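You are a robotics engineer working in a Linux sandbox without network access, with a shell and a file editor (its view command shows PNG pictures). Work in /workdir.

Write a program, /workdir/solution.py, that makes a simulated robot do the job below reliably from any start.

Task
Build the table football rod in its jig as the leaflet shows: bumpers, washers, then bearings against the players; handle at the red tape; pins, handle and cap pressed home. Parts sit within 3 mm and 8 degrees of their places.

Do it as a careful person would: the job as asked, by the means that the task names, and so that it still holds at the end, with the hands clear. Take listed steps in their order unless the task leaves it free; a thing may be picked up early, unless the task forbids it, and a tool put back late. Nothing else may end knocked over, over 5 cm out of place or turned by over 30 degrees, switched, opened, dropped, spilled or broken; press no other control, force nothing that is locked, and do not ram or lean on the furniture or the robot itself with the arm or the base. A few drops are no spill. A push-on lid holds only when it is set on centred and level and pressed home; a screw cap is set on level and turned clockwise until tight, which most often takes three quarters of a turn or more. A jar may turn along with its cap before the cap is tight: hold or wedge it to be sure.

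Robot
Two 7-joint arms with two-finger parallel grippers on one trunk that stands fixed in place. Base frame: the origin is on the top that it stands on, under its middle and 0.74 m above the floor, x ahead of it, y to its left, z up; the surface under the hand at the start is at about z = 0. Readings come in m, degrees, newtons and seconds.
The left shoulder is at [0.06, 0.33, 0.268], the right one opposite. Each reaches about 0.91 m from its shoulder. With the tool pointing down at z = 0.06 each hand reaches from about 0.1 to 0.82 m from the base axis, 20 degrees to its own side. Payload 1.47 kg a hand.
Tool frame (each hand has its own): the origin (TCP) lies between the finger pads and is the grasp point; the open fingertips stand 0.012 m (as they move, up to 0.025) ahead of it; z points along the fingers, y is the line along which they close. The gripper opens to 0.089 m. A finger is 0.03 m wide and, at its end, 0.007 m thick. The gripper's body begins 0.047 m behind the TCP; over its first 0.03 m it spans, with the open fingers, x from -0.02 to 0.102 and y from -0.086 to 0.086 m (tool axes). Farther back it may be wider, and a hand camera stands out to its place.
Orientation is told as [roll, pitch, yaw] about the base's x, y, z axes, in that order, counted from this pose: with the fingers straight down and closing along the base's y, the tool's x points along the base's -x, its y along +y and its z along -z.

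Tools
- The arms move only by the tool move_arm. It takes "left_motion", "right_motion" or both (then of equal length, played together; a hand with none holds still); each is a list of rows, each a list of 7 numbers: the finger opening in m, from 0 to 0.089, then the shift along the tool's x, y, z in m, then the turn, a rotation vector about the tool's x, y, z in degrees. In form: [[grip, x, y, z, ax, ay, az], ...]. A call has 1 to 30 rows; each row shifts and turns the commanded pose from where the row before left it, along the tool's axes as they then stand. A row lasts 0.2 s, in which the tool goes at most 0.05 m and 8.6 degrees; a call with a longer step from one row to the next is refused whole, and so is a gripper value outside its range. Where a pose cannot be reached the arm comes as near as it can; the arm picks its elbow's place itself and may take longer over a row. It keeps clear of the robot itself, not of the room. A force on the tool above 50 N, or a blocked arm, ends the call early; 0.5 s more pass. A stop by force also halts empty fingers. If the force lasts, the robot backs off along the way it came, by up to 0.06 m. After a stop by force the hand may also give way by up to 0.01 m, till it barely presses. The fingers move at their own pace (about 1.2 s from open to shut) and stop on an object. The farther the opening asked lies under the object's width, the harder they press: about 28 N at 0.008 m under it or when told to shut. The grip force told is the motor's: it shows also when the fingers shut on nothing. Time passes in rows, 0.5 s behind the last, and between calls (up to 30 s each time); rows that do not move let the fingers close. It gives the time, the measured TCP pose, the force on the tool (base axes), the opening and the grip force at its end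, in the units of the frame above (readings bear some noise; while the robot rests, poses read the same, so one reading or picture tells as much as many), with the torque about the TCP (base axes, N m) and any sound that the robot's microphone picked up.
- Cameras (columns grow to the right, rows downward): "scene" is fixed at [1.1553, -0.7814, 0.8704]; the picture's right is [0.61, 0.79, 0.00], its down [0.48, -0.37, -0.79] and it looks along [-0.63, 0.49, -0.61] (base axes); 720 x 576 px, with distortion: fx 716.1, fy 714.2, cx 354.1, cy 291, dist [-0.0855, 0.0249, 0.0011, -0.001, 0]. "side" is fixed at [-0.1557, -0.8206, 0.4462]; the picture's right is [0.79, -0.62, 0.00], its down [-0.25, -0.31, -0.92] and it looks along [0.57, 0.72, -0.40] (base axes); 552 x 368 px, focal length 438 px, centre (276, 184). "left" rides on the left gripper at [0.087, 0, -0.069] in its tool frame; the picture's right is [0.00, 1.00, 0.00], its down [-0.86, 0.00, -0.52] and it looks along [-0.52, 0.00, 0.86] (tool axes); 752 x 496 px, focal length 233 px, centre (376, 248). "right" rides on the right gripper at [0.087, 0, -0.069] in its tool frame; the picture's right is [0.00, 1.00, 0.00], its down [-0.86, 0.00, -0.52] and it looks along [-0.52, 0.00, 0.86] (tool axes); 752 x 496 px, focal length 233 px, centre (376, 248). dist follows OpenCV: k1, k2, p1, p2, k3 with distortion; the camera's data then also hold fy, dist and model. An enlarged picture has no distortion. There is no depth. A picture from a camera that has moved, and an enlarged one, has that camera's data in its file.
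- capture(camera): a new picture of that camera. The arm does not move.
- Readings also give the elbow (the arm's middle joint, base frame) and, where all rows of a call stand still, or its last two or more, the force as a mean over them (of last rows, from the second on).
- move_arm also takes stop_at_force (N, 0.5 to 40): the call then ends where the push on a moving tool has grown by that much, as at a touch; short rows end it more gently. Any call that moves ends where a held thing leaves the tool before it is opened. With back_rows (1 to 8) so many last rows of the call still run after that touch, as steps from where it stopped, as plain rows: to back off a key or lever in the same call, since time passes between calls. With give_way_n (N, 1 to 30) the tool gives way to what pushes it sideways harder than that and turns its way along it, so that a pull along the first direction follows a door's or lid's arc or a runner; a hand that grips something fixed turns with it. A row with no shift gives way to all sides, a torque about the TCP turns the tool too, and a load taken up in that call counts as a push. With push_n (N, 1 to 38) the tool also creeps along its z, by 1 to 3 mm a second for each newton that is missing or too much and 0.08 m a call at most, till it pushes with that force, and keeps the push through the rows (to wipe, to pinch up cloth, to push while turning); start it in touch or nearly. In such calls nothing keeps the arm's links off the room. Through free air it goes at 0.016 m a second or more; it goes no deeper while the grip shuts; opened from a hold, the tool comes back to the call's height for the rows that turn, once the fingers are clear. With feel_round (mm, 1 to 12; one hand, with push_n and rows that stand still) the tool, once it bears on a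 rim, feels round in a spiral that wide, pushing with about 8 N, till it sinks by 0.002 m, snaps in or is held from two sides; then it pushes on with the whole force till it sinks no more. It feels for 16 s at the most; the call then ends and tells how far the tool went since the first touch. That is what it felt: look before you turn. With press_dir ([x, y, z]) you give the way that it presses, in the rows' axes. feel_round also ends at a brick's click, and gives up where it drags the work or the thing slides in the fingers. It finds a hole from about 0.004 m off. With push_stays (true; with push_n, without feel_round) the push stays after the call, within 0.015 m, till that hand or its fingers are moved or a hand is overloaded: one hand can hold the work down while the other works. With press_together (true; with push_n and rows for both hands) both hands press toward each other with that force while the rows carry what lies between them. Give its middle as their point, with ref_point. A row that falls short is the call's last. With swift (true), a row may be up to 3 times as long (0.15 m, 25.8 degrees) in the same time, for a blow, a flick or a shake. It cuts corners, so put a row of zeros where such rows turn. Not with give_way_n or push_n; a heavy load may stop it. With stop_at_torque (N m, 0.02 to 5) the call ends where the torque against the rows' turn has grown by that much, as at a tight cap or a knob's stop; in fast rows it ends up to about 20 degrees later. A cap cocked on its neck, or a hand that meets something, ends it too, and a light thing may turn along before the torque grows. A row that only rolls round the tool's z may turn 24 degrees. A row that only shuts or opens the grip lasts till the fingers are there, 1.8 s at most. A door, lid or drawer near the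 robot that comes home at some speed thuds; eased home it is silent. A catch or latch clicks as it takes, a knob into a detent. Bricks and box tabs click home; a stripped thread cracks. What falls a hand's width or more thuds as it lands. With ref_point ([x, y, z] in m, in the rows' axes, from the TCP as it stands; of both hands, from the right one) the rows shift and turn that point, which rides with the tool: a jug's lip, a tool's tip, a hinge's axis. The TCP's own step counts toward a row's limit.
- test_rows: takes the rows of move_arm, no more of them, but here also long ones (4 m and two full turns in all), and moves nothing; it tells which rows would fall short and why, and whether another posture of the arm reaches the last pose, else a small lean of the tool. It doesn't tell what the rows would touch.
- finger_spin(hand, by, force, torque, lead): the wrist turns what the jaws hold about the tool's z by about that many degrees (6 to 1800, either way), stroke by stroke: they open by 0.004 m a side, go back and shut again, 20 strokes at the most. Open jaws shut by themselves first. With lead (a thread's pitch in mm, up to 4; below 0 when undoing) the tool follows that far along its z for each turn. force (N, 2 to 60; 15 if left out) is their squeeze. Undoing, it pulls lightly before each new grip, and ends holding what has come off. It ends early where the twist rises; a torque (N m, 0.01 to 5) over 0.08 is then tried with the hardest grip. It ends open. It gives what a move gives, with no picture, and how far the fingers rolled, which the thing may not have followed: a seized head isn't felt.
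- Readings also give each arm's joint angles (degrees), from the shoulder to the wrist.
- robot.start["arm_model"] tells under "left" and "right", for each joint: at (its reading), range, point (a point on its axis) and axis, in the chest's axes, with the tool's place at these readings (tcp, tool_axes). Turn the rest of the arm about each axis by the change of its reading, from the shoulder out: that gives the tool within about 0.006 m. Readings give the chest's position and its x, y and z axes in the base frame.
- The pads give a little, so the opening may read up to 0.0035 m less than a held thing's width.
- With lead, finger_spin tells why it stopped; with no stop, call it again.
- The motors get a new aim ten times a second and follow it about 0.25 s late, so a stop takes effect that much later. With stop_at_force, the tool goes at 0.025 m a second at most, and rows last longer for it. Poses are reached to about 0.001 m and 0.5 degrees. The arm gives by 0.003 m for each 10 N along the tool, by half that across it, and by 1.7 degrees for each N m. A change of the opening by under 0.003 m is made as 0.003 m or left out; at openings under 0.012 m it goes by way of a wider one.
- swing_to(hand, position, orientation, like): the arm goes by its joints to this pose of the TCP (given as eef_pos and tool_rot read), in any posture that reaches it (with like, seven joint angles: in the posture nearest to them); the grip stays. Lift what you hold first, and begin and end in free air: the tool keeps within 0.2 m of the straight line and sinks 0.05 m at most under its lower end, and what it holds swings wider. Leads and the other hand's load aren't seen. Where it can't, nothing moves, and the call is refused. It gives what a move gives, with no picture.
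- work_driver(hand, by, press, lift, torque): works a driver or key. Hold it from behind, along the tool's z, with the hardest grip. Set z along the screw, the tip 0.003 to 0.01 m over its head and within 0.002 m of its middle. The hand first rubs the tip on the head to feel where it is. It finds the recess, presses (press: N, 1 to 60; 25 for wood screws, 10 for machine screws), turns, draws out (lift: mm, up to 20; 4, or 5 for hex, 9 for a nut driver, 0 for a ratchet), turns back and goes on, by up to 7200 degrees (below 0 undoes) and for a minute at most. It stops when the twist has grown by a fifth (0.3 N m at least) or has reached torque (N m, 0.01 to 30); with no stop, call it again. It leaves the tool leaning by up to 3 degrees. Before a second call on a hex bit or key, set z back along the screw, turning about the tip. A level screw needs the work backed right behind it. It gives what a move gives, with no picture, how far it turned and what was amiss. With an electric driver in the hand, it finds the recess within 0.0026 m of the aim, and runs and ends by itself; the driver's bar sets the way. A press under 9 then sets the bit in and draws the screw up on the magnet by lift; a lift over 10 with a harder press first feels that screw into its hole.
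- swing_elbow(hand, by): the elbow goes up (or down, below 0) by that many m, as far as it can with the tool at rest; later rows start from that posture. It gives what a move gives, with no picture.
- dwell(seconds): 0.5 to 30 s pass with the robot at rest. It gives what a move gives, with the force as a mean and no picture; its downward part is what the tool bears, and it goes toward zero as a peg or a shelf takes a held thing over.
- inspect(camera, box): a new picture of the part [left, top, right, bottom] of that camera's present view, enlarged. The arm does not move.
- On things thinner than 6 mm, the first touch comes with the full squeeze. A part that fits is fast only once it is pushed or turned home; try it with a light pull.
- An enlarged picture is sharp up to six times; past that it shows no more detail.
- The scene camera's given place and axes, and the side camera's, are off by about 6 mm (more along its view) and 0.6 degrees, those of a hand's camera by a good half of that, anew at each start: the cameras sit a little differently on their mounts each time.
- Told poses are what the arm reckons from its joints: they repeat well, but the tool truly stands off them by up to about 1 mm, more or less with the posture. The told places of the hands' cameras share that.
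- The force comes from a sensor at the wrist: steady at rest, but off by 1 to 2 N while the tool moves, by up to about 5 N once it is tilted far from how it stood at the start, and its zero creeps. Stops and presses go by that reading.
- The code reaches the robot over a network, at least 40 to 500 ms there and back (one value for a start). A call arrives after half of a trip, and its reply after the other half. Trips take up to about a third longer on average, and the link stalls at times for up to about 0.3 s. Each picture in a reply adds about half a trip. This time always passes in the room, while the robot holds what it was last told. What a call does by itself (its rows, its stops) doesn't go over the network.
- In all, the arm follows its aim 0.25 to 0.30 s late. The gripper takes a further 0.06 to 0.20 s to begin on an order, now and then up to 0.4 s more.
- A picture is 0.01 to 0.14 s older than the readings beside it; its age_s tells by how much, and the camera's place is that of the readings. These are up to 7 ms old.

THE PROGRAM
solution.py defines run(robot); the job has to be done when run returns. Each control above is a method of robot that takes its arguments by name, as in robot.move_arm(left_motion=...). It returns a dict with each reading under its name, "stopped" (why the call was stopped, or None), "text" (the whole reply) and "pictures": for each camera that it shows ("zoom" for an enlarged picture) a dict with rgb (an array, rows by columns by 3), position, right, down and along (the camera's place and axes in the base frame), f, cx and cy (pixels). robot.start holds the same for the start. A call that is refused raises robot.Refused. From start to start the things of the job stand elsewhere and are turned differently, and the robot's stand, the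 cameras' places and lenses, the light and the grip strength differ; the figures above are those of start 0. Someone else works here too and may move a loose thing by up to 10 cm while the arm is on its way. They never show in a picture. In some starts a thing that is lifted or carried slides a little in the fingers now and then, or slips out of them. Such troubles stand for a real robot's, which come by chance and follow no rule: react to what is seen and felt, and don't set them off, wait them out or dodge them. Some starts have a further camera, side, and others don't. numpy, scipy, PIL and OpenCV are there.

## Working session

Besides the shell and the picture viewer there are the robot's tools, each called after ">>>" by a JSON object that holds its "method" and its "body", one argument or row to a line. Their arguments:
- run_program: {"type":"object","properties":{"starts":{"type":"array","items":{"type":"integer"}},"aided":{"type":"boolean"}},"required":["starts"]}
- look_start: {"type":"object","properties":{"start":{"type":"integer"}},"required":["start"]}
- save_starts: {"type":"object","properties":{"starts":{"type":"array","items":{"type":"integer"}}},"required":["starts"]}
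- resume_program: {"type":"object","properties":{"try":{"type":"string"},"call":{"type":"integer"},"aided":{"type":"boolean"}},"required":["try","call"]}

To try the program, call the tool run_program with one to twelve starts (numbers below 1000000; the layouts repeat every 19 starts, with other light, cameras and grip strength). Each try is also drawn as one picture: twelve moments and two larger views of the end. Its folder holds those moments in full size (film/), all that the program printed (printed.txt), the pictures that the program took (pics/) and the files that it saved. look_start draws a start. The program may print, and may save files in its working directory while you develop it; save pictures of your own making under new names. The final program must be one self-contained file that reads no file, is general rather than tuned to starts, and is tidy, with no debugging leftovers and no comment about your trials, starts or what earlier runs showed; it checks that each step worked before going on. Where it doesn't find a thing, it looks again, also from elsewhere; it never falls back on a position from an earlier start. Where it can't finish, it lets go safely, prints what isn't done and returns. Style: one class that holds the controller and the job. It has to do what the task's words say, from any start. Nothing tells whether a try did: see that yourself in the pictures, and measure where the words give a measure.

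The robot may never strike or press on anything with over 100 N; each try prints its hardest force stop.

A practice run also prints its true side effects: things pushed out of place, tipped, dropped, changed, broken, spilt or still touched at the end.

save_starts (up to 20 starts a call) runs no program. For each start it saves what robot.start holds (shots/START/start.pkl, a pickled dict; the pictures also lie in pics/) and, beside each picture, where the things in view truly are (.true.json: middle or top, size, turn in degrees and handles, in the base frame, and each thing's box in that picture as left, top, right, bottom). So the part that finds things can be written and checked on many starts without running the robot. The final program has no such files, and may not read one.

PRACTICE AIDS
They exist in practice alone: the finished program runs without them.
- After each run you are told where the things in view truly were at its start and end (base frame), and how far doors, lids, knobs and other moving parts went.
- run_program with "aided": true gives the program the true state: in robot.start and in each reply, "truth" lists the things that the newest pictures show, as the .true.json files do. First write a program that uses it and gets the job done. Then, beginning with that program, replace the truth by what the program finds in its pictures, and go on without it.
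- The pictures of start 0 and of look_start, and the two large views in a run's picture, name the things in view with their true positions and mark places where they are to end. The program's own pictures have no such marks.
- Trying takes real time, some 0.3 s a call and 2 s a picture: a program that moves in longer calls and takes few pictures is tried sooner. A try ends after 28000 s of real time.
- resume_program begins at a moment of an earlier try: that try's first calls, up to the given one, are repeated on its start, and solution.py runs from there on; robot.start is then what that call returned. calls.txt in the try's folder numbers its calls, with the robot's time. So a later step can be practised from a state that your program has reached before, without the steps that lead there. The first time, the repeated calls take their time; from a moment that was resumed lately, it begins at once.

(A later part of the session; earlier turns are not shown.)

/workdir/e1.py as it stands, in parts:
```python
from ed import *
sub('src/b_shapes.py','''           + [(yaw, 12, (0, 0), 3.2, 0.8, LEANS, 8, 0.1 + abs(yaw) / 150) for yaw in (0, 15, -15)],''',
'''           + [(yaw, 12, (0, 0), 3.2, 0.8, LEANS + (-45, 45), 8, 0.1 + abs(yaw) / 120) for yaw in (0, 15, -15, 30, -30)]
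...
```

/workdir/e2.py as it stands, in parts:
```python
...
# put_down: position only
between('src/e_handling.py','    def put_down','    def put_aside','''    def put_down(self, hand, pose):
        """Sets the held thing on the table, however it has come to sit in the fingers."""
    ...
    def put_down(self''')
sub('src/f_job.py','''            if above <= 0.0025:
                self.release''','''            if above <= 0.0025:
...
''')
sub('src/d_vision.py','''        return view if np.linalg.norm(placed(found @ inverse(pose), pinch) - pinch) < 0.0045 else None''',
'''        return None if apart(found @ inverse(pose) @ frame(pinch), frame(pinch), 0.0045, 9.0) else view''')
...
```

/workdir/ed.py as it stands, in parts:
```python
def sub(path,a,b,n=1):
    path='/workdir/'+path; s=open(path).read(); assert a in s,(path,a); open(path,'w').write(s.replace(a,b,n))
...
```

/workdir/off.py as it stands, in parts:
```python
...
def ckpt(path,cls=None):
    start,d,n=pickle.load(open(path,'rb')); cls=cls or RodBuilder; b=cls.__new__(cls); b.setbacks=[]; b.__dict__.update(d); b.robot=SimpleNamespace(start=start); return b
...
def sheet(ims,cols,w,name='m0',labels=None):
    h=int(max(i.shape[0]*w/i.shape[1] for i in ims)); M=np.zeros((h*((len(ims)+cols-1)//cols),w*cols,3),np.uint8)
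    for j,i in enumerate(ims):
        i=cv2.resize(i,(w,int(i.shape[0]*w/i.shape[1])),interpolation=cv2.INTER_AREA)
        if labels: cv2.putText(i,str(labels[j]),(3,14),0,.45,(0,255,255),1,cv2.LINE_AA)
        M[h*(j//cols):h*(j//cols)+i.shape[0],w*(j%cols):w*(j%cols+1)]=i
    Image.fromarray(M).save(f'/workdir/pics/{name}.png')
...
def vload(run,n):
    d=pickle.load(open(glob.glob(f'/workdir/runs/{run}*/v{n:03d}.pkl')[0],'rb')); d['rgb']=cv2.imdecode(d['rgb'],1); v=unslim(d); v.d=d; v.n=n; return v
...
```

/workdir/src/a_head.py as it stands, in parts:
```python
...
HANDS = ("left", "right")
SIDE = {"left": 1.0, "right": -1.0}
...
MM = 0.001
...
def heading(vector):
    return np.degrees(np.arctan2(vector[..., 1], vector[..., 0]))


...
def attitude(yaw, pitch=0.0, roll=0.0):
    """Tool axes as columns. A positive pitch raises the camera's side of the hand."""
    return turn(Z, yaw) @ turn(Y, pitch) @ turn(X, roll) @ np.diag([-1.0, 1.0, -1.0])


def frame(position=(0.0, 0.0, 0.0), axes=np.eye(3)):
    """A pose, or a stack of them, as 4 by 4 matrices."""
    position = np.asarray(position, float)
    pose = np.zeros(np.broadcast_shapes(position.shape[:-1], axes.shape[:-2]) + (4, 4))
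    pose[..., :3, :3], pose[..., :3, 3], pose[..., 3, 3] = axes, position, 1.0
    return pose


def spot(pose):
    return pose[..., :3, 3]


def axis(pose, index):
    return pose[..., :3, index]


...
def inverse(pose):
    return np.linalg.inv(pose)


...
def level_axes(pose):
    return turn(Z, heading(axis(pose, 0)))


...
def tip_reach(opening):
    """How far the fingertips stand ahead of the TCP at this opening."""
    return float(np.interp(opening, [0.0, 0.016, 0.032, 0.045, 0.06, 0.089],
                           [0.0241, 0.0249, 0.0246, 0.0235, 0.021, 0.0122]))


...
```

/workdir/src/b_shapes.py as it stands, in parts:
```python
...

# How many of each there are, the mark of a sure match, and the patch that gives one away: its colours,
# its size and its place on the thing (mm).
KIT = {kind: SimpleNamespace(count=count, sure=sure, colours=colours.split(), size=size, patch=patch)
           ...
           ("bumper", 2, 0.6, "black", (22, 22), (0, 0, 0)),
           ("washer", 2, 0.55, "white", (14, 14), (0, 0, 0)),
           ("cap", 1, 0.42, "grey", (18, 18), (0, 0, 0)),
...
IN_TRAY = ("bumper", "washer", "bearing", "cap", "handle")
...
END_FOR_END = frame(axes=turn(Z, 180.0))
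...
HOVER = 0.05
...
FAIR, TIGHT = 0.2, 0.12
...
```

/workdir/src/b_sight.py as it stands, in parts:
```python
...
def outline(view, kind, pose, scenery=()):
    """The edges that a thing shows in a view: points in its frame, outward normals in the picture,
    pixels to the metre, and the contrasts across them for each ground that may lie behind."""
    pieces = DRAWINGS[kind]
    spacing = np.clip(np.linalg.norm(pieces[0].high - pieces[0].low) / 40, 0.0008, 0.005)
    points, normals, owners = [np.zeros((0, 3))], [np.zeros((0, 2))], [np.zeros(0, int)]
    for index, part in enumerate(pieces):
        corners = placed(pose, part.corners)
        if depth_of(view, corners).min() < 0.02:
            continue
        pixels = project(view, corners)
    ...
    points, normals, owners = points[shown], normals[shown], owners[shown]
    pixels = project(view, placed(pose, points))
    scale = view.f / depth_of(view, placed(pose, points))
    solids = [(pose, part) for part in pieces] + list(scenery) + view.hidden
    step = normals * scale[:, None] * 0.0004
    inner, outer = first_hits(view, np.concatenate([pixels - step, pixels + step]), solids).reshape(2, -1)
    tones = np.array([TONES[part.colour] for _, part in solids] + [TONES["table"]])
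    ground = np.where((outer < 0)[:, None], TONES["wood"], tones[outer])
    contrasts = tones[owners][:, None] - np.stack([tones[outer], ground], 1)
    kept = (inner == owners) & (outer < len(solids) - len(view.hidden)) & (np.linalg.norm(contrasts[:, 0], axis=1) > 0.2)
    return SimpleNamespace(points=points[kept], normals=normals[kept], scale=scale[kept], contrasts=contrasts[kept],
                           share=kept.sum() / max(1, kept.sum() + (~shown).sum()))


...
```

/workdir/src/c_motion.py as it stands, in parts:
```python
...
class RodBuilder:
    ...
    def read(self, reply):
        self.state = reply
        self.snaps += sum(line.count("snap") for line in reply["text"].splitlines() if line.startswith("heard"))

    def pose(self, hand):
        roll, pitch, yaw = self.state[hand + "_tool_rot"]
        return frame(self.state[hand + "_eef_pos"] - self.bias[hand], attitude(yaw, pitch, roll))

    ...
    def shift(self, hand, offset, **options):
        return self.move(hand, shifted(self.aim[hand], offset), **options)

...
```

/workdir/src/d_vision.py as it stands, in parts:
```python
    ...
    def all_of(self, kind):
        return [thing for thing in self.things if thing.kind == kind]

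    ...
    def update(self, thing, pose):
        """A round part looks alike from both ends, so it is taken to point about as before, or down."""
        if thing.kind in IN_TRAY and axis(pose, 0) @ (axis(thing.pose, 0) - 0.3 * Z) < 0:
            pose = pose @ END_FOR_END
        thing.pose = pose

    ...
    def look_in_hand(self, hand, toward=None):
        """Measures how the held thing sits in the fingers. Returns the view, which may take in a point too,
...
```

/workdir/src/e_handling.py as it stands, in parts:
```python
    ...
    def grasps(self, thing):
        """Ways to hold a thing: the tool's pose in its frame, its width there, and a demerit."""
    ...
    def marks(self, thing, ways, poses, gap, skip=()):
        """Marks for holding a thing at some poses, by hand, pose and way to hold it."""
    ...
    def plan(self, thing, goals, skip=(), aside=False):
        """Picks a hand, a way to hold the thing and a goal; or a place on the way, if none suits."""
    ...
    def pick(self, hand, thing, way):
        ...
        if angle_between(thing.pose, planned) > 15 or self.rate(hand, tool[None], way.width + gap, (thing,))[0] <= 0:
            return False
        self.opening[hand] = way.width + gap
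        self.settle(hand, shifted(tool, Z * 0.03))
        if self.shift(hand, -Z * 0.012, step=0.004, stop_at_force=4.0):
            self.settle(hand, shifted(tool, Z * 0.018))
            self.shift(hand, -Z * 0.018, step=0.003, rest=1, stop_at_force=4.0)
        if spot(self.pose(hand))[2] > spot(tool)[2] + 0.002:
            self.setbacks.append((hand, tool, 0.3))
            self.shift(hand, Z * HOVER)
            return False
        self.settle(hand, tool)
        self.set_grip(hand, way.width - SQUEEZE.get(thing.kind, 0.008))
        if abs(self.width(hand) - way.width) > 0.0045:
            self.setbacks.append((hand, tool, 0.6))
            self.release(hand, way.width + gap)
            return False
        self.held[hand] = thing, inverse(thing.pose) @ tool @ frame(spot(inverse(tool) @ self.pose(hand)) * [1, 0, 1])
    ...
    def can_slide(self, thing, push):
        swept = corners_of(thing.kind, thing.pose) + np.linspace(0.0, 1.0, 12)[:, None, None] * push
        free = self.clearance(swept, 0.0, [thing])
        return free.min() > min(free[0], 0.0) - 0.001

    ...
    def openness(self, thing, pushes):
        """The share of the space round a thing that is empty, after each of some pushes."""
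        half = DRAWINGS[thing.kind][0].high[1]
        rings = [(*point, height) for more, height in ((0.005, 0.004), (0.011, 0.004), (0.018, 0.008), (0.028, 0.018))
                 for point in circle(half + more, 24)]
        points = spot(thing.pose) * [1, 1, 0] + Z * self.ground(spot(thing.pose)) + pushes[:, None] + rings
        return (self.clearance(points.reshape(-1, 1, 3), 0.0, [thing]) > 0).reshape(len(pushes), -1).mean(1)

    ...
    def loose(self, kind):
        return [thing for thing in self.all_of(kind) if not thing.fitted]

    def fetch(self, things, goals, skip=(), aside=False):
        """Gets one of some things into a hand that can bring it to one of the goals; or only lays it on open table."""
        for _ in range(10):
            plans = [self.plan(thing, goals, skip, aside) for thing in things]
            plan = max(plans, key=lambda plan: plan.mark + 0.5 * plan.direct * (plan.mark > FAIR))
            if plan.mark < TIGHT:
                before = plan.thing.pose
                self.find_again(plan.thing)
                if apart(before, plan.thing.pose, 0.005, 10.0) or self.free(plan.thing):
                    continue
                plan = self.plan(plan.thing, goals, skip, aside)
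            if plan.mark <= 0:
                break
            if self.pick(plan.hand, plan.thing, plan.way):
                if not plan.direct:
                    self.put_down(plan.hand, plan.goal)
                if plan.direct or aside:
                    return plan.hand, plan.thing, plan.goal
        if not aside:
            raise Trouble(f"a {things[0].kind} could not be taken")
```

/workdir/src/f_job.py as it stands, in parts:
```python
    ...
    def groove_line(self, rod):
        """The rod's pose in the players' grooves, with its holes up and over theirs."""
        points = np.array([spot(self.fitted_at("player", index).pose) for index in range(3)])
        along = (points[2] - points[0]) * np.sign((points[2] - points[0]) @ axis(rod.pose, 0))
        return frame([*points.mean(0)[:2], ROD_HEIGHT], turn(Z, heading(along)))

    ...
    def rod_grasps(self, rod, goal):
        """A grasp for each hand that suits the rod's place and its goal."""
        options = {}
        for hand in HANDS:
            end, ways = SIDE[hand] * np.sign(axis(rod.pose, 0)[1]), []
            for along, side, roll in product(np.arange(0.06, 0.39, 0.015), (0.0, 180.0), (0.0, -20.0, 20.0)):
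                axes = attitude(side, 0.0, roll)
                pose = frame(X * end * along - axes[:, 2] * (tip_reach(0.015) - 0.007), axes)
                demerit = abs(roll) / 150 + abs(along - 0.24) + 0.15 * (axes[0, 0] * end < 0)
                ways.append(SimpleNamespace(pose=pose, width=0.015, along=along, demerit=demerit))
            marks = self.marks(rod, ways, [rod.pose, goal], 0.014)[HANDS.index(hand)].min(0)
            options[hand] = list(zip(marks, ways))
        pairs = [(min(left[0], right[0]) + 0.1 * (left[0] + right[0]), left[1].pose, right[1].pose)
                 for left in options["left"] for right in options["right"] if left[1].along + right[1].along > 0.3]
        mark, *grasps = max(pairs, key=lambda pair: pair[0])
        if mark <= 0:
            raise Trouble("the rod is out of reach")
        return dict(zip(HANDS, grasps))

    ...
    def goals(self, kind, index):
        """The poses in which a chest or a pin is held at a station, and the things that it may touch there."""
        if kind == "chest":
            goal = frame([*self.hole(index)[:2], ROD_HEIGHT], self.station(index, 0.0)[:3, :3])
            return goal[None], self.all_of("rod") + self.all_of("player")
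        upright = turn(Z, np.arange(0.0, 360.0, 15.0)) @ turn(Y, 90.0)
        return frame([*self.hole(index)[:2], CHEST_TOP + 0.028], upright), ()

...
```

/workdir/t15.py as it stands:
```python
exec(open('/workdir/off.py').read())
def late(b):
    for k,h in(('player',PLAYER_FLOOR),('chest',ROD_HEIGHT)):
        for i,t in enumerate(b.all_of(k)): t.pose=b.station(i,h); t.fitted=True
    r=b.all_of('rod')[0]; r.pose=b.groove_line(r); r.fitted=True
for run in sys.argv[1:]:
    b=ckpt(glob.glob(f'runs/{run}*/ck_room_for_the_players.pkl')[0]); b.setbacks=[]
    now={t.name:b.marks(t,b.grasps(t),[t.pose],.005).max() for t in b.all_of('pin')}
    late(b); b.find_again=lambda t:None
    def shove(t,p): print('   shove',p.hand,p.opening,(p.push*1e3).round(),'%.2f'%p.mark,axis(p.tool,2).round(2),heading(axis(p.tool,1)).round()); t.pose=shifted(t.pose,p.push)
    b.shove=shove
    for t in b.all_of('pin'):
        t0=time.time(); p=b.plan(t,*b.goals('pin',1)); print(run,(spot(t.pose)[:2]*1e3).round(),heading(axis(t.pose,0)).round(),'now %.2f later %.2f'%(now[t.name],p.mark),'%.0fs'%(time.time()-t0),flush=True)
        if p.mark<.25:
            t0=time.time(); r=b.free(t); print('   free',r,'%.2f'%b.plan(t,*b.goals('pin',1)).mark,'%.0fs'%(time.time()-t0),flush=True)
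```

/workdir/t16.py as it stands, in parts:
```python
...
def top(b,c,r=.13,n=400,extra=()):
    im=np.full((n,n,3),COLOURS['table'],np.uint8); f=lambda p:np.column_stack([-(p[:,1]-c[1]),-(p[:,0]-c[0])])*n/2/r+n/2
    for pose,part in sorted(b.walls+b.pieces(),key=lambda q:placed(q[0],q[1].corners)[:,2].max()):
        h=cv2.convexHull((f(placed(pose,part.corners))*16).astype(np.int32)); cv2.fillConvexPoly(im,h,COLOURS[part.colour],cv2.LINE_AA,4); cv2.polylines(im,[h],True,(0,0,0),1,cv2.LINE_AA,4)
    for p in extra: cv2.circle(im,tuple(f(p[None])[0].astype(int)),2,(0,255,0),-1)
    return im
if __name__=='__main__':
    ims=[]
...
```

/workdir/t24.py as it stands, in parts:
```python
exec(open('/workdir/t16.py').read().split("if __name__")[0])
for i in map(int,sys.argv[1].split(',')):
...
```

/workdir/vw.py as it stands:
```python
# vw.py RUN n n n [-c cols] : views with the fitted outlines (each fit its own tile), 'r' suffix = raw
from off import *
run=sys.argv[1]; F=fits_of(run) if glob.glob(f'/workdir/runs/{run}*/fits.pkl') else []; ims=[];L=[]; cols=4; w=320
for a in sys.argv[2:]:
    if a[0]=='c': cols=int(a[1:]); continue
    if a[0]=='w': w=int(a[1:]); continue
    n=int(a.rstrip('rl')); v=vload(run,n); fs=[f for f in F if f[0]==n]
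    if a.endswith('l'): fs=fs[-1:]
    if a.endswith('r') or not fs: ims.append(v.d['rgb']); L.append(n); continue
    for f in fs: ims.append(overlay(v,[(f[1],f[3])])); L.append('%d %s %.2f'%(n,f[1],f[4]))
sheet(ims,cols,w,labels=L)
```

```bash
cd /workdir; sed -n '/CHECKPOINT ck_chest_3/,$p' runs/061_start293/log.txt | grep "PLAN\|SHOVE\|FOUND\|STOP" | cut -c1-110 | sed 's/play<.*pick//' ; echo; sed -n '/CHECKPOINT ck_washers/,$p' runs/061_start297/log.txt | grep "PLAN\|SHOVE\|FOUND\|STEP\|INHAND\|fit washer\|CHECK" | cut -c1-130 | head -60
```

```text
  PLAN chest 1 right direct 0.26 w30 dem0.00
449 721s  {'stop_at_force': 4.0} R p[397.9, -41.5, 36.5] r[0.0, -0.1, -116.8] F[0
  PLAN chest 1 left direct 0.30 w30 dem0.00
464 748s  {'stop_at_force': 4.0} L p[397.8, -41.6, 36.4] r[0.0, 0.0, -117.3] F[0.
  PLAN chest 1 left direct 0.26 w30 dem0.00
474 767s  {'stop_at_force': 4.0} L p[397.7, -41.3, 36.3] r[0.1, -0.1, 63.0] F[-0.
  PLAN chest 1 right direct 0.25 w30 dem0.00
490 797s  {'stop_at_force': 4.0} R p[396.9, -40.4, 36.6] r[0.0, 0.0, 63.0] F[0.1,
  PLAN chest 1 right direct 0.15 w30 dem0.00
500 816s  {'stop_at_force': 4.0} R p[396.9, -41.1, 36.5] r[-0.2, -0.2, -117.0] F[
  PLAN chest 1 left direct 0.15 w30 dem0.00
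515 845s  {'stop_at_force': 4.0} L p[397.4, -41.4, 36.6] r[0.0, -0.1, -116.9] F[0
  PLAN chest 1 left direct 0.15 w30 dem0.00
525 864s  {'stop_at_force': 4.0} L p[397.7, -41.6, 36.2] r[0.2, 0.1, 63.2] F[0.2,
  PLAN chest 1 right direct 0.15 w30 dem0.00
541 893s  {'stop_at_force': 4.0} R p[397.3, -41.1, 36.4] r[-0.1, -0.1, 63.0] F[0.
  PLAN chest 1 right direct 0.11 w30 dem0.00
  FOUND chest 1 [397. -41.   0.] -> [397. -41.   0.] 
  PLAN chest 1 right direct 0.12 w30 dem0.00
  FOUND chest 1 [397. -41.   0.] -> [397. -41.   0.] 

CHECKPOINT ck_washers 840
  PLAN washer 1 right direct 0.66 w29 dem0.00
  PLAN washer 2 right direct 0.66 w29 dem0.00
   fit washer v[79] m0.79 [405.0, -319.3, 20.5] h89.8 d [-1.1, -0.5, 0.0] [0.0, 0.0, 1.0]
   fit washer v[79] m0.79 [405.0, -319.3, 20.5] h89.8 d [-1.1, -0.5, 0.0] [0.0, 0.0, 1.0]
   fit washer v[80] m0.78 [312.0, -517.0, 95.1] h90.4 d [0.1, 0.1, -0.0] [-0.0, 0.1, -0.1]
   fit washer v[80] m0.78 [312.0, -516.7, 94.8] h90.4 d [-0.2, 0.1, -1.2] [-0.0, 0.4, -0.1]
  INHAND washer ok [ 0.1  0.1 -0. ] 0.1
   fit washer v[81] m0.67 [311.7, -501.2, 45.3] h90.4 d [0.2, -0.1, -0.1] [-0.0, 0.1, -0.0]
   fit washer v[81] m0.68 [311.7, -500.9, 45.0] h90.4 d [-0.0, -0.1, -1.3] [-0.0, 0.6, -0.1]
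  INHAND washer ok [ 0.2 -0.1 -0.1] 0.1
   fit washer v[82] m0.87 [311.4, -494.5, 45.5] h90.2 d [-0.5, -0.4, 0.0] [0.0, -0.1, -0.0]
   fit washer v[82] m0.87 [311.4, -494.5, 45.5] h90.2 d [-0.5, -0.4, 0.0] [0.0, -0.1, -0.0]
  PLAN washer 1 right via [140.   0.  14.] 0.66 w29 dem0.00
   fit washer v[83] m0.79 [473.8, -318.0, 20.5] h90.0 d [0.4, -1.2, 0.0] [0.0, 0.0, -0.2]
   fit washer v[83] m0.79 [473.8, -318.0, 20.5] h90.0 d [0.4, 0.3, 0.0] [0.0, 0.0, -0.2]
   fit washer v[84] m0.66 [139.7, -0.3, 64.1] h90.3 d [-0.1, 0.4, 0.0] [-0.0, -0.1, -0.3]
   fit washer v[84] m0.68 [139.7, -1.1, 63.3] h90.6 d [-0.6, 0.4, 0.8] [-0.0, -6.1, -0.6]
  INHAND washer ok [-0.1  0.4  0. ] 0.3
  PLAN washer 1 left direct 1.16 w29 dem0.00
   fit washer v[85] m0.90 [140.0, -1.5, 14.5] h90.1 d [-1.2, 0.4, 0.0] [0.0, 0.0, 0.1]
   fit washer v[85] m0.90 [140.0, -1.5, 14.5] h90.1 d [0.3, 0.4, 0.0] [0.0, 0.0, 0.1]
   fit washer v[86] m0.51 [309.1, 375.3, 96.2] h-89.9 d [-0.6, 0.1, -0.6] [-0.0, 0.1, -0.0]
   fit washer v[86] m0.35 [309.0, 376.1, 100.1] h-85.6 d [-0.3, 0.1, 0.0] [-0.0, -2.8, 0.2]
  INHAND washer ok [-0.6  0.1 -0.6] 0.1
   fit washer v[87] m0.23 [309.3, 360.9, 45.1] h-89.9 d [0.1, 0.0, 0.0] [0.0, 0.1, 0.0]
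   fit washer v[87] m0.05 [309.0, 361.9, 37.0] h-86.1 d [0.5, -0.0, 0.9] [0.0, -0.5, 0.0]
  INHAND washer SLID [0. 0. 0.] 0.0
   fit washer v[88] m0.77 [140.5, -0.5, 64.5] h90.1 d [0.4, -0.3, 0.4] [-0.0, 0.1, 0.1]
   fit washer v[88] m0.76 [140.5, 0.0, 64.0] h90.0 d [-0.1, -0.3, -0.5] [0.0, 0.7, 0.3]
  INHAND washer ok [ 0.4 -0.3  0.4] 0.2
STEP washers False snaps 3
  PLAN washer 1 left direct 1.16 w29 dem0.00
   fit washer v[89] m0.91 [140.8, -0.6, 14.5] h90.2 d [-0.0, -0.4, 0.0] [0.0, 0.0, 0.2]
   fit washer v[89] m0.91 [140.8, -0.6, 14.5] h90.2 d [1.5, -0.4, 0.0] [0.0, 0.0, 0.2]
   fit washer v[90] m0.52 [308.8, 374.9, 96.6] h-89.9 d [-0.4, 0.1, -0.5] [-0.0, 0.1, -0.0]
   fit washer v[90] m0.35 [308.6, 375.6, 100.4] h-85.7 d [-0.2, 0.1, 0.0] [-0.0, -2.5, 0.2]
  INHAND washer ok [-0.4  0.1 -0.5] 0.1
   fit washer v[91] m0.22 [308.5, 360.5, 45.8] h-90.1 d [-0.0, 0.0, -0.1] [0.0, 0.1, 0.0]
   fit washer v[91] m0.06 [308.2, 361.6, 37.5] h-86.4 d [0.4, -0.0, 0.7] [-0.0, 0.0, 0.0]
  INHAND washer SLID [0. 0. 0.] 0.0
   fit washer v[92] m0.76 [140.5, -0.7, 64.3] h89.9 d [0.4, -0.4, 0.6] [0.0, 0.1, 0.2]
   fit washer v[92] m0.75 [140.5, -0.6, 64.1] h89.7 d [-0.0, -0.4, -0.8] [-0.0, 7.1, 0.4]
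  INHAND washer ok [ 0.4 -0.4  0.6] 0.2
STEP washers False snaps 3
  PLAN washer 1 left direct 1.16 w29 dem0.00
   fit washer v[93] m0.90 [140.9, -0.3, 14.5] h90.1 d [0.3, -0.5, 0.0] [0.0, 0.0, 0.1]
   fit washer v[93] m0.90 [140.9, -0.3, 14.5] h90.5 d [0.3, -0.5, 0.0] [0.0, 0.0, -7.5]
   fit washer v[94] m0.51 [308.9, 375.4, 96.2] h-90.0 d [-0.2, 0.1, -0.2] [-0.0, -0.0, -0.0]
   fit washer v[94] m0.34 [308.7, 376.1, 100.0] h-85.7 d [-0.1, 0.1, 0.4] [-0.0, -2.9, 0.2]
  INHAND washer ok [-0.2  0.1 -0.2] 0.0
   fit washer v[95] m0.27 [309.1, 359.8, 45.8] h-90.0 d [-0.1, 0.0, -0.2] [0.0, 0.1, 0.0]
   fit washer v[95] m0.06 [308.8, 361.0, 37.5] h-86.4 d [0.4, -0.0, 0.5] [-0.0, 0.4, 0.0]
  INHAND washer SLID [0. 0. 0.] 0.0
   fit washer v[96] m0.75 [139.9, -0.3, 64.5] h90.0 d [0.3, -0.4, 0.3] [0.0, 0.3, 0.2]
   fit washer v[96] m0.75 [139.9, 0.4, 63.9] h89.8 d [-0.3, -0.4, -0.6] [0.0, 1.1, 0.5]
  INHAND washer ok [ 0.3 -0.4  0.3] 0.4
STEP washers False snaps 3
  PLAN washer 1 left direct 1.16 w29 dem0.00
   fit washer v[97] m0.90 [140.3, -0.5, 14.5] h90.0 d [-0.0, -0.1, 0.0] [0.0, 0.0, -0.0]
```

```bash
cd /workdir; python3 vw.py 061_start297 86r 87r 81r 88r c4 w380; sed -n '/CHECKPOINT ck_washers/,$p' runs/061_start287/log.txt | grep "STEP\|INHAND\|CHECK\|fit washer" | cut -c1-130 | sed -n '1,34p' | grep -B2 SLID
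```

```text
   fit washer v[91] m0.33 [310.3, 309.4, 45.8] h-90.0 d [0.2, -0.0, 0.1] [-0.0, 0.0, 0.0]
   fit washer v[91] m0.38 [310.3, 309.4, 40.0] h-90.2 d [-0.6, -0.0, -0.3] [-0.0, -1.4, 0.2]
  INHAND washer SLID [0. 0. 0.] 0.0
--
   fit washer v[95] m0.29 [309.7, 309.4, 46.0] h-90.2 d [-0.1, -0.0, -0.4] [0.0, 0.3, 0.0]
   fit washer v[95] m0.40 [309.7, 310.2, 40.9] h-90.3 d [-0.3, 0.0, -0.2] [-0.0, -1.6, 0.0]
  INHAND washer SLID [ 0.7 -0.   4.7] 25.6
   fit washer v[96] m0.28 [139.4, 0.6, 64.3] h-60.1 d [0.3, 0.0, 0.4] [0.0, 0.8, -0.0]
   fit washer v[96] m0.39 [139.7, 0.2, 53.7] h-60.1 d [0.1, 0.1, 1.4] [-0.0, 2.7, 0.0]
  INHAND washer SLID [-4.7  0.1  9.7] 21.3
```

View /workdir/pics/m0.png

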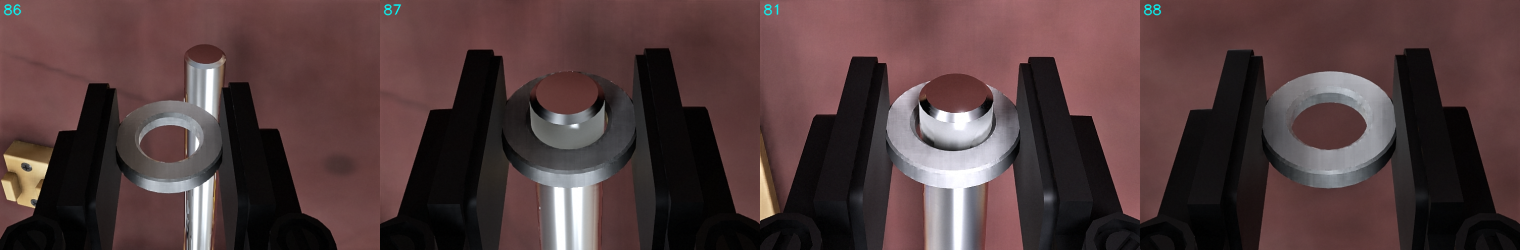

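```bash
cd /workdir; cat > t26.py <<'E'
from off import *
exec(open('/workdir/t16.py').read().split("def top")[1].split("if __name__")[0].join(['def top','']))
b=ckpt('runs/061_start289/ck_rod.pkl'); rod=b.all_of('rod')[0]; goal=b.groove_line(rod)
for t in b.things: print(t.name,(spot(t.pose)*1e3).round(),end='; ')
print()
for hand in HANDS:
    end=SIDE[hand]*np.sign(axis(rod.pose,0)[1])
    for side,roll in product((0,180),(0,-20,20)):
        ways=[]
        for along in np.arange(0.06,0.39,0.015):
            axes=attitude(side,0,roll); ways.append(SimpleNamespace(pose=frame(X*end*along-axes[:,2]*(tip_reach(.015)-.007),axes),width=.015,demerit=0))
        m=b.marks(rod,ways,[rod.pose,goal],0.014)[HANDS.index(hand)]
        print(hand,side,roll,' '.join('%d%d'%tuple(np.clip(np.ceil(x*9),0,9)) for x in m.T))
sheet([top(b,[.3,0,0],.55,800)],1,800)
E
python3 t26.py; grep -h "PLAN\|SHOVE\|STEP" runs/061_start289/log.txt | cut -c1-100
```

```text
jig 1 [310.  30.   0.]; leaflet 1 [507.  30.   0.]; tray 1 [ 439. -288.    0.]; rod 1 [185.  30.  22.]; player 1 [310.  30.  30.]; player 2 [310. 200.  30.]; player 3 [ 310. -141.   30.]; chest 1 [446.  72.  -0.]; chest 2 [440. 160.   0.]; chest 3 [480. 299.   0.]; pin block 1 [409. -46.   0.]; rest 1 [ 187. -260.    0.]; rest 2 [189. 319.   0.]; dish 1 [541. 498.   0.]; bearing 1 [ 472. -266.   26.]; bearing 2 [ 404. -266.   26.]; handle 1 [ 404. -365.   21.]; bumper 1 [ 472. -171.   19.]; bumper 2 [ 404. -171.   19.]; washer 1 [ 404. -218.   20.]; washer 2 [ 472. -218.   20.]; cap 1 [ 472. -339.   17.]; pin 1 [ 108. -193.    6.]; pin 2 [ 68. -65.   6.]; pin 3 [ 253. -328.    6.]; 
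left 0 0 69 59 39 09 09 02 00 00 00 00 06 05 05 05 04 04 04 04 04 05 05 05 06
left 0 -20 49 18 07 06 04 01 00 00 00 00 00 00 00 00 00 00 00 00 00 00 00 00 00
left 0 20 99 99 99 89 79 22 00 00 00 00 08 09 09 09 09 09 09 09 09 09 09 09 09
left 180 0 69 59 39 09 09 02 00 00 00 00 06 05 05 05 04 04 04 04 04 05 05 05 06
left 180 -20 99 99 99 89 79 22 00 00 00 00 08 09 09 09 09 09 09 09 09 09 09 09 09
left 180 20 20 10 00 00 00 01 00 00 00 00 00 00 00 00 00 00 00 00 00 00 00 00 00
right 0 0 99 99 99 79 69 42 30 00 00 00 08 08 07 06 06 05 05 05 04 04 04 04 04
right 0 -20 00 00 00 30 30 10 00 00 00 00 00 00 00 00 00 00 00 00 00 00 00 00 00
right 0 20 99 99 99 99 89 22 00 00 00 00 58 49 49 09 09 09 09 09 09 09 09 09 09
right 180 0 99 99 99 79 69 42 30 00 00 00 08 08 07 06 06 05 05 05 04 04 04 04 04
right 180 -20 99 99 99 99 99 22 00 00 00 00 28 49 49 09 09 09 09 09 09 09 09 09 09
right 180 20 09 09 09 39 49 22 00 00 00 00 00 00 00 00 00 00 00 00 00 00 00 00 00
  PLAN chest 2 left via [440. 160.   0.] 0.80 w40 dem0.15
  PLAN chest 3 right via [480. 300.   0.] 0.59 w40 dem0.21
  PLAN pin 3 left via [ 253. -327.    6.] 1.20 w12 dem0.00
STEP room for the players True snaps 0
  PLAN player 1 left direct 0.93 w40 dem0.00
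  PLAN player 2 right via [433. 260.   0.] 0.94 w25 dem0.15
  PLAN player 3 left direct 0.95 w40 dem0.00
STEP player 1 True snaps 0
  PLAN player 1 left direct 0.93 w40 dem0.00
  PLAN player 2 right via [433. 240.   0.] 0.94 w25 dem0.15
STEP player 2 True snaps 0
  PLAN player 2 right via [433. 240.   0.] 0.94 w25 dem0.15
  PLAN player 2 right direct 0.95 w40 dem0.00
STEP player 3 True snaps 0
STEP room at the ends True snaps 0
STEP room for the rod True snaps 0
```

View /workdir/pics/m0.png

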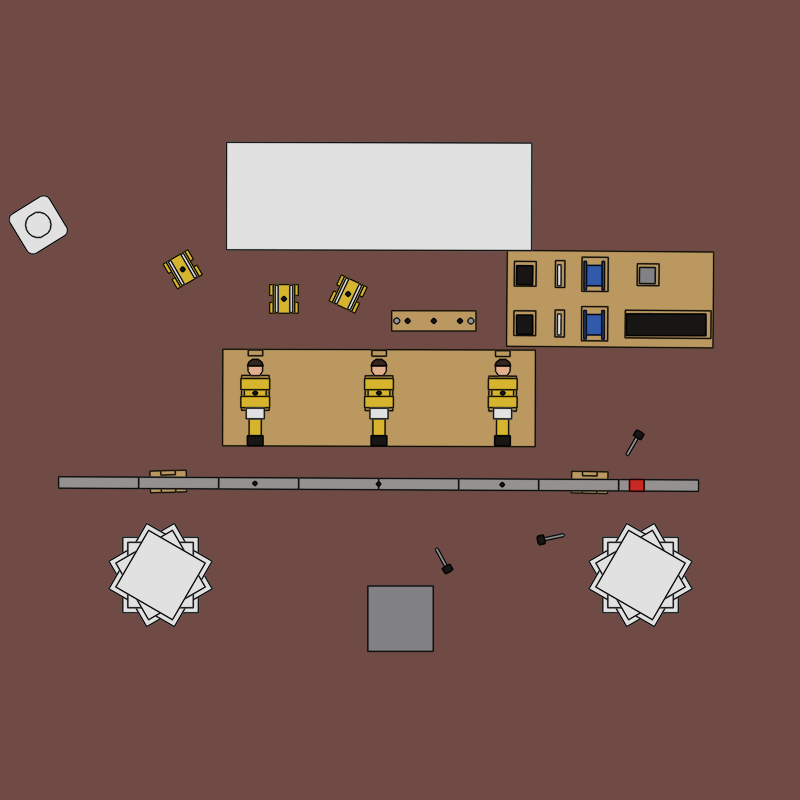

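```bash
cd /workdir; cat > t27.py <<'E'
from off import *
exec(open('/workdir/t16.py').read().split("def top")[1].split("if __name__")[0].join(['def top','']))
b=ckpt('runs/061_start293/end.pkl'); b.setbacks=[]; t=b.loose('chest')[0]; print(spot(t.pose),heading(axis(t.pose,0)))
ways=b.grasps(t); m=b.marks(t,ways,[t.pose],0.005)[:,0].max(0)
for i in np.argsort(-m)[:6]: T=t.pose@ways[i].pose; print('%.2f'%m[i],ways[i].width,'%.2f'%ways[i].demerit,heading(axis(T,1)).round(),axis(T,2).round(2))
p=b.plan(t,*b.goals('chest',2)); print(p.direct,p.mark)
asides=(0,-20,20,-40,40); pushes=np.array(list(product((0,-15,15,-30,30,-50,50,-75,75),asides,[0])))@level_axes(t.pose).T*MM
ok=[b.can_slide(t,p) for p in pushes]; pushes=pushes[ok]; room=b.openness(t,pushes); print(sum(ok),room.round(2)); 
sheet([top(b,spot(t.pose),.15,500)],1,500)
E
python3 t27.py
```

```text
[ 0.3972 -0.0412  0.    ] -117.07250992648817
0.17 0.04 0.16 -117.0 [-0.23  0.12 -0.97]
0.17 0.04 0.16 63.0 [-0.23  0.12 -0.97]
0.16 0.04 0.15 -117.0 [ 0.  0. -1.]
0.16 0.04 0.15 63.0 [ 0.  0. -1.]
0.14 0.03 0.00 -27.0 [ 0.  0. -1.]
0.14 0.03 0.00 153.0 [ 0.  0. -1.]
True 0.255481893249909
17 [0.89 0.96 0.94 0.97 1.   0.99 1.   1.   1.   1.   0.95 1.   1.   1.   1.   1.   1.  ]
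```

View /workdir/pics/m0.png

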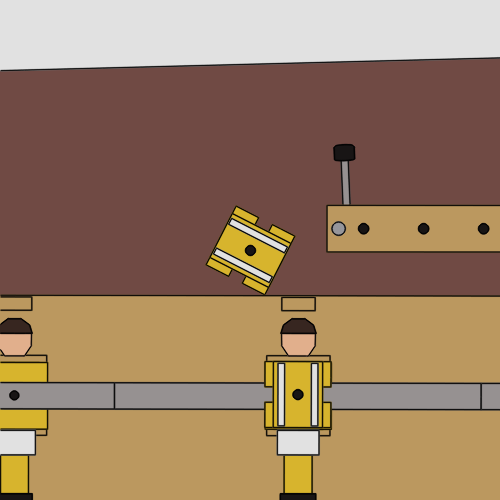

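```bash
cd /workdir; for f in runs/05[0-7]*/log.txt runs/061*/log.txt; do awk -v f=$f '/Lost$/{split(f,a,"/"); print a[2], $0; print "     ", substr(prev,1,150); n=1} /FOUND/&&n{print "     ",$0; n=0} {prev=$0}' $f; done | sed 's/play<//; s/move_all<move<//; s/ F\[[^]]*\]//; s/STOP.*//' | cut -c1-140
```

```text
054_start237 STEP chest 1 Lost
      322 454s swing<travel<carry<fit_chest<logged  L p[317.2, -231.3, 128.8] r[-0.1, -0.1, 6.1] w21.8/0 q[65, 34, 1, 87, -1, 59, -108] S
057_start271 STEP player 3 Lost
      221 333s swing<travel<carry<fit_player<logged  R p[316.0, 66.7, 110.9] r[0.2, -0.2, 0.5] w32.4/0 q[55, 10, 2, 126, -1, 44, -123] STO
        FOUND player 1 [315.  66.  83.] -> [320. 117.   0.] 
057_start271 STEP pin 3 Lost
      807 1173s shift<pick  L p[75.4, -81.4, 46.9] r[0.0, -29.9, 146.3] w3.2/0  
        FOUND pin 1 [ 73. -79.  23.] -> [ 78. -82.   6.] 
061_start287 STEP pin 3 Lost
      708 965s swing<travel<put_down<fetch<set_pin  L p[160.9, 4.6, 116.6] r[0.2, 0.0, -126.2] w0.0/22 q[70, -15, 3, 152, 1, 42, 126] STO
        FOUND pin 3 [147. -15.  97.] -> [181.  16.   6.] 
061_start287 STEP handle and cap Lost
      1303 1696s shift<release  R p[139.8, 4.5, 82.9] r[-0.1, -1.3, -90.2] w39.6/0   
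        FOUND handle 1 [140.  -0.  15.] -> [140.   0.  15.] 
061_start292 STEP chest 1 Lost
      267 435s settle<bring  L p[312.3, -238.8, 92.6] r[0.0, 0.6, -0.3] w19.6/0  
061_start295 STEP bearings Lost
      1094 1510s shift<release  R p[142.1, -1.7, 92.9] r[-0.1, -3.8, 120.2] w51.2/0   
        FOUND bearing 2 [140.   0.  20.] -> [140.   1.  20.] 
061_start296 STEP chest 1 Lost
      271 413s swing<travel<carry<fit_chest<logged  L p[432.5, -56.8, 103.7] r[0.1, -0.2, 95.0] w22.3/0 q[44, 21, 3, 111, -2, 48, -38] STO
        FOUND chest 1 [433. -57.  70.] -> [439. -41.   0.] 
061_start297 STEP washers Lost
      1045 1524s shift<release  L p[139.6, -0.2, 78.9] r[0.0, 0.1, 90.0] w41.3/0   
        FOUND washer 1 [141.   0.  14.] -> [141.   0.  14.] 
```

```bash
cd /workdir; cat > e3.py <<'E'
from ed import *
sub('src/b_sight.py','''    contrasts = tones[owners][:, None] - np.stack([tones[outer], ground], 1)
''','''    contrasts = np.stack([tones[owners] - X * shade - behind for shade in SHADES.get(kind, (0.0,))
                          for behind in (tones[outer], ground)], 1)
''')
sub('src/b_sight.py','and the contrasts across them for each ground that may lie behind."""','and the contrasts across them for each of its shades and each ground behind."""')
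sub('src/b_shapes.py','''
# How many of each''','''SHADES = {"washer": (0.0, 0.35, 0.65)}

# How many of each''')
sub('src/b_shapes.py','("washer", 2, 0.55, "white", (14, 14)','("washer", 2, 0.55, "white grey", (14, 14)')
sub('src/d_vision.py','''        """A round part looks alike from both ends, so it is taken to point about as before, or down."""
        if thing.kind in IN_TRAY and''','''        """A part that looks alike from both ends is taken to point about as before, or down."""
        if thing.kind in (*IN_TRAY, "chest") and''')
sub('src/f_job.py','''                demerit = abs(roll) / 150 + abs(along - 0.24) + 0.15 * (axes[0, 0] * end < 0)
                ways.append(SimpleNamespace(pose=pose, width=0.015, along=along, demerit=demerit))
''','''                room = along - 0.06 * (axes[0, 0] * end < 0)
                ways.append(SimpleNamespace(pose=pose, width=0.015, room=room, demerit=abs(roll) / 150 + abs(room - 0.24)))
''')
sub('src/f_job.py','if left[1].along + right[1].along > 0.3]','if left[1].room + right[1].room > 0.2]')
sub('src/e_handling.py','''        for _ in range(10):
            plans =''','''        setbacks = len(self.setbacks)
        for _ in range(12):
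            plans =''')
sub('src/e_handling.py','            if plan.mark < TIGHT:','            if plan.mark < (TIGHT if len(self.setbacks) == setbacks else 3 * TIGHT):')
sub('src/e_handling.py','''            self.setbacks.append((hand, tool, 0.3))
            self.shift(hand, Z * HOVER)''','''            self.setbacks += [(either, pose, 0.3) for either in HANDS for pose in (tool, tool @ END_FOR_END)]
            self.shift(hand, Z * HOVER)''')
E
python3 e3.py; ./build.sh dev.py dev_a.py dev_r.py
grep -B3 "INHAND \(handle\|bearing\) SLID" runs/061_start2{87,95}/log.txt | grep "fit\|INH" | cut -c18-150
cat > t28.py <<'E'
from off import *
def inhand(run,n):
    v=vload(run,n); b=ckpt(glob.glob(f'runs/{run}*/end.pkl')[0]); d=v.d
    for t in b.things: t.pose=[p for nm,k,p in d['things'] if nm==t.name][0]
    h=d['hand']; nm,g=d['held'][h]; t=[t for t in b.things if t.name==nm][0]; b.held={x:None for x in HANDS}; b.held[h]=(t,g)
    b.pose=lambda hand:d['tool']; b.width=lambda hand:d['width']; b.snap=lambda *a:v
    out=[]; global fit; f0=fit
    def f(*a,**k): r=f0(*a,**k); out.append(round(r[1],2)); return r
    fit=f; r=b.look_in_hand(h); fit=f0
    print(run,n,nm,out,'ok' if r else 'SLID',((spot(inverse(b.held[h][1]))-spot(inverse(g)))*1e3).round(1))
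if __name__=='__main__':
  for run,ns in (('061_start297',(80,81,86,87,88,91,95)),('061_start287',(91,95,96))):
    for n in ns: inhand(run,n)
E
python3 t28.py
```

```text
/log.txt-   fit handle v[118] m0.55 [311.4, -620.4, 93.9] h90.8 d [-0.2, -0.3, 1.5] [-0.0, -0.3, -0.5]
/log.txt-   fit handle v[118] m0.82 [311.4, -625.0, 93.2] h90.7 d [-4.5, -0.3, 8.2] [-0.0, -5.5, -0.4]
/log.txt:  INHAND handle SLID [-4.8 -0.3  2.2] 1.5
/log.txt-   fit bearing v[117] m0.43 [310.0, 340.6, 92.8] h-90.2 d [2.5, -0.0, 2.4] [0.0, 1.2, -0.0]
/log.txt-   fit bearing v[117] m0.85 [310.1, 337.6, 88.4] h-90.2 d [-0.5, 0.1, 0.8] [0.0, 3.6, 0.0]
/log.txt:  INHAND bearing SLID [-0.5  0.1  6.8] 3.6
061_start297 80 washer 2 [] ok [ 0.1  0.1 -0.1]
061_start297 81 washer 2 [] ok [ 0.3 -0.1 -0.2]
061_start297 86 washer 1 [] ok [-0.4  0.3 -0.8]
061_start297 87 washer 1 [] ok [ 0.2  0.1 -0.1]
061_start297 88 washer 1 [] ok [ 0.6 -0.3  0.3]
061_start297 91 washer 1 [] ok [ 0.   0.1 -0.2]
061_start297 95 washer 1 [] ok [ 0.   0.1 -0.4]
061_start287 91 washer 1 [] ok [ 0.3 -0.1 -0. ]
061_start287 95 washer 1 [] ok [-0.1 -0.1 -0.5]
061_start287 96 washer 1 [] SLID [-5.   0.  10.1]
```

```bash
cd /workdir && ls && wc -l src/*.py dev*.py && ls runs | tail -8
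```

```text
__pycache__
build.sh
c.sh
cal0_0.npy
cal0_1.npy
dev.py
dev_a.py
dev_collect.py
dev_r.py
dev_t.py
e1.py
e2.py
e3.py
ed.py
kin.py
lg.sh
lib0.py
mont.py
off.py
pics
runs
shots
solution.py
src
src_bak1
src_bak2
src_bak3
src_bak4
start0
t1.py
t10.py
t11.py
t12.py
t13.py
t14.py
t15.py
t16.py
t17.py
t18.py
t19.py
t2.py
t20.py
t21.py
t22.py
t23.py
t24.py
t25.py
t26.py
t27.py
t28.py
t3.py
t4.py
t5.py
t6.py
t7.py
t8.py
t9.py
top.py
tr.py
v.py
vw.py
   146 src/a_head.py
   179 src/b_shapes.py
   228 src/b_sight.py
   379 src/c_motion.py
   268 src/d_vision.py
   269 src/e_handling.py
   419 src/f_job.py
     4 src/z_run.py
    30 dev.py
    77 dev_a.py
    37 dev_collect.py
     1 dev_r.py
    21 dev_t.py
  2058 total
060_start282
061_start287
061_start289
061_start292
061_start293
061_start295
061_start296
061_start297
```

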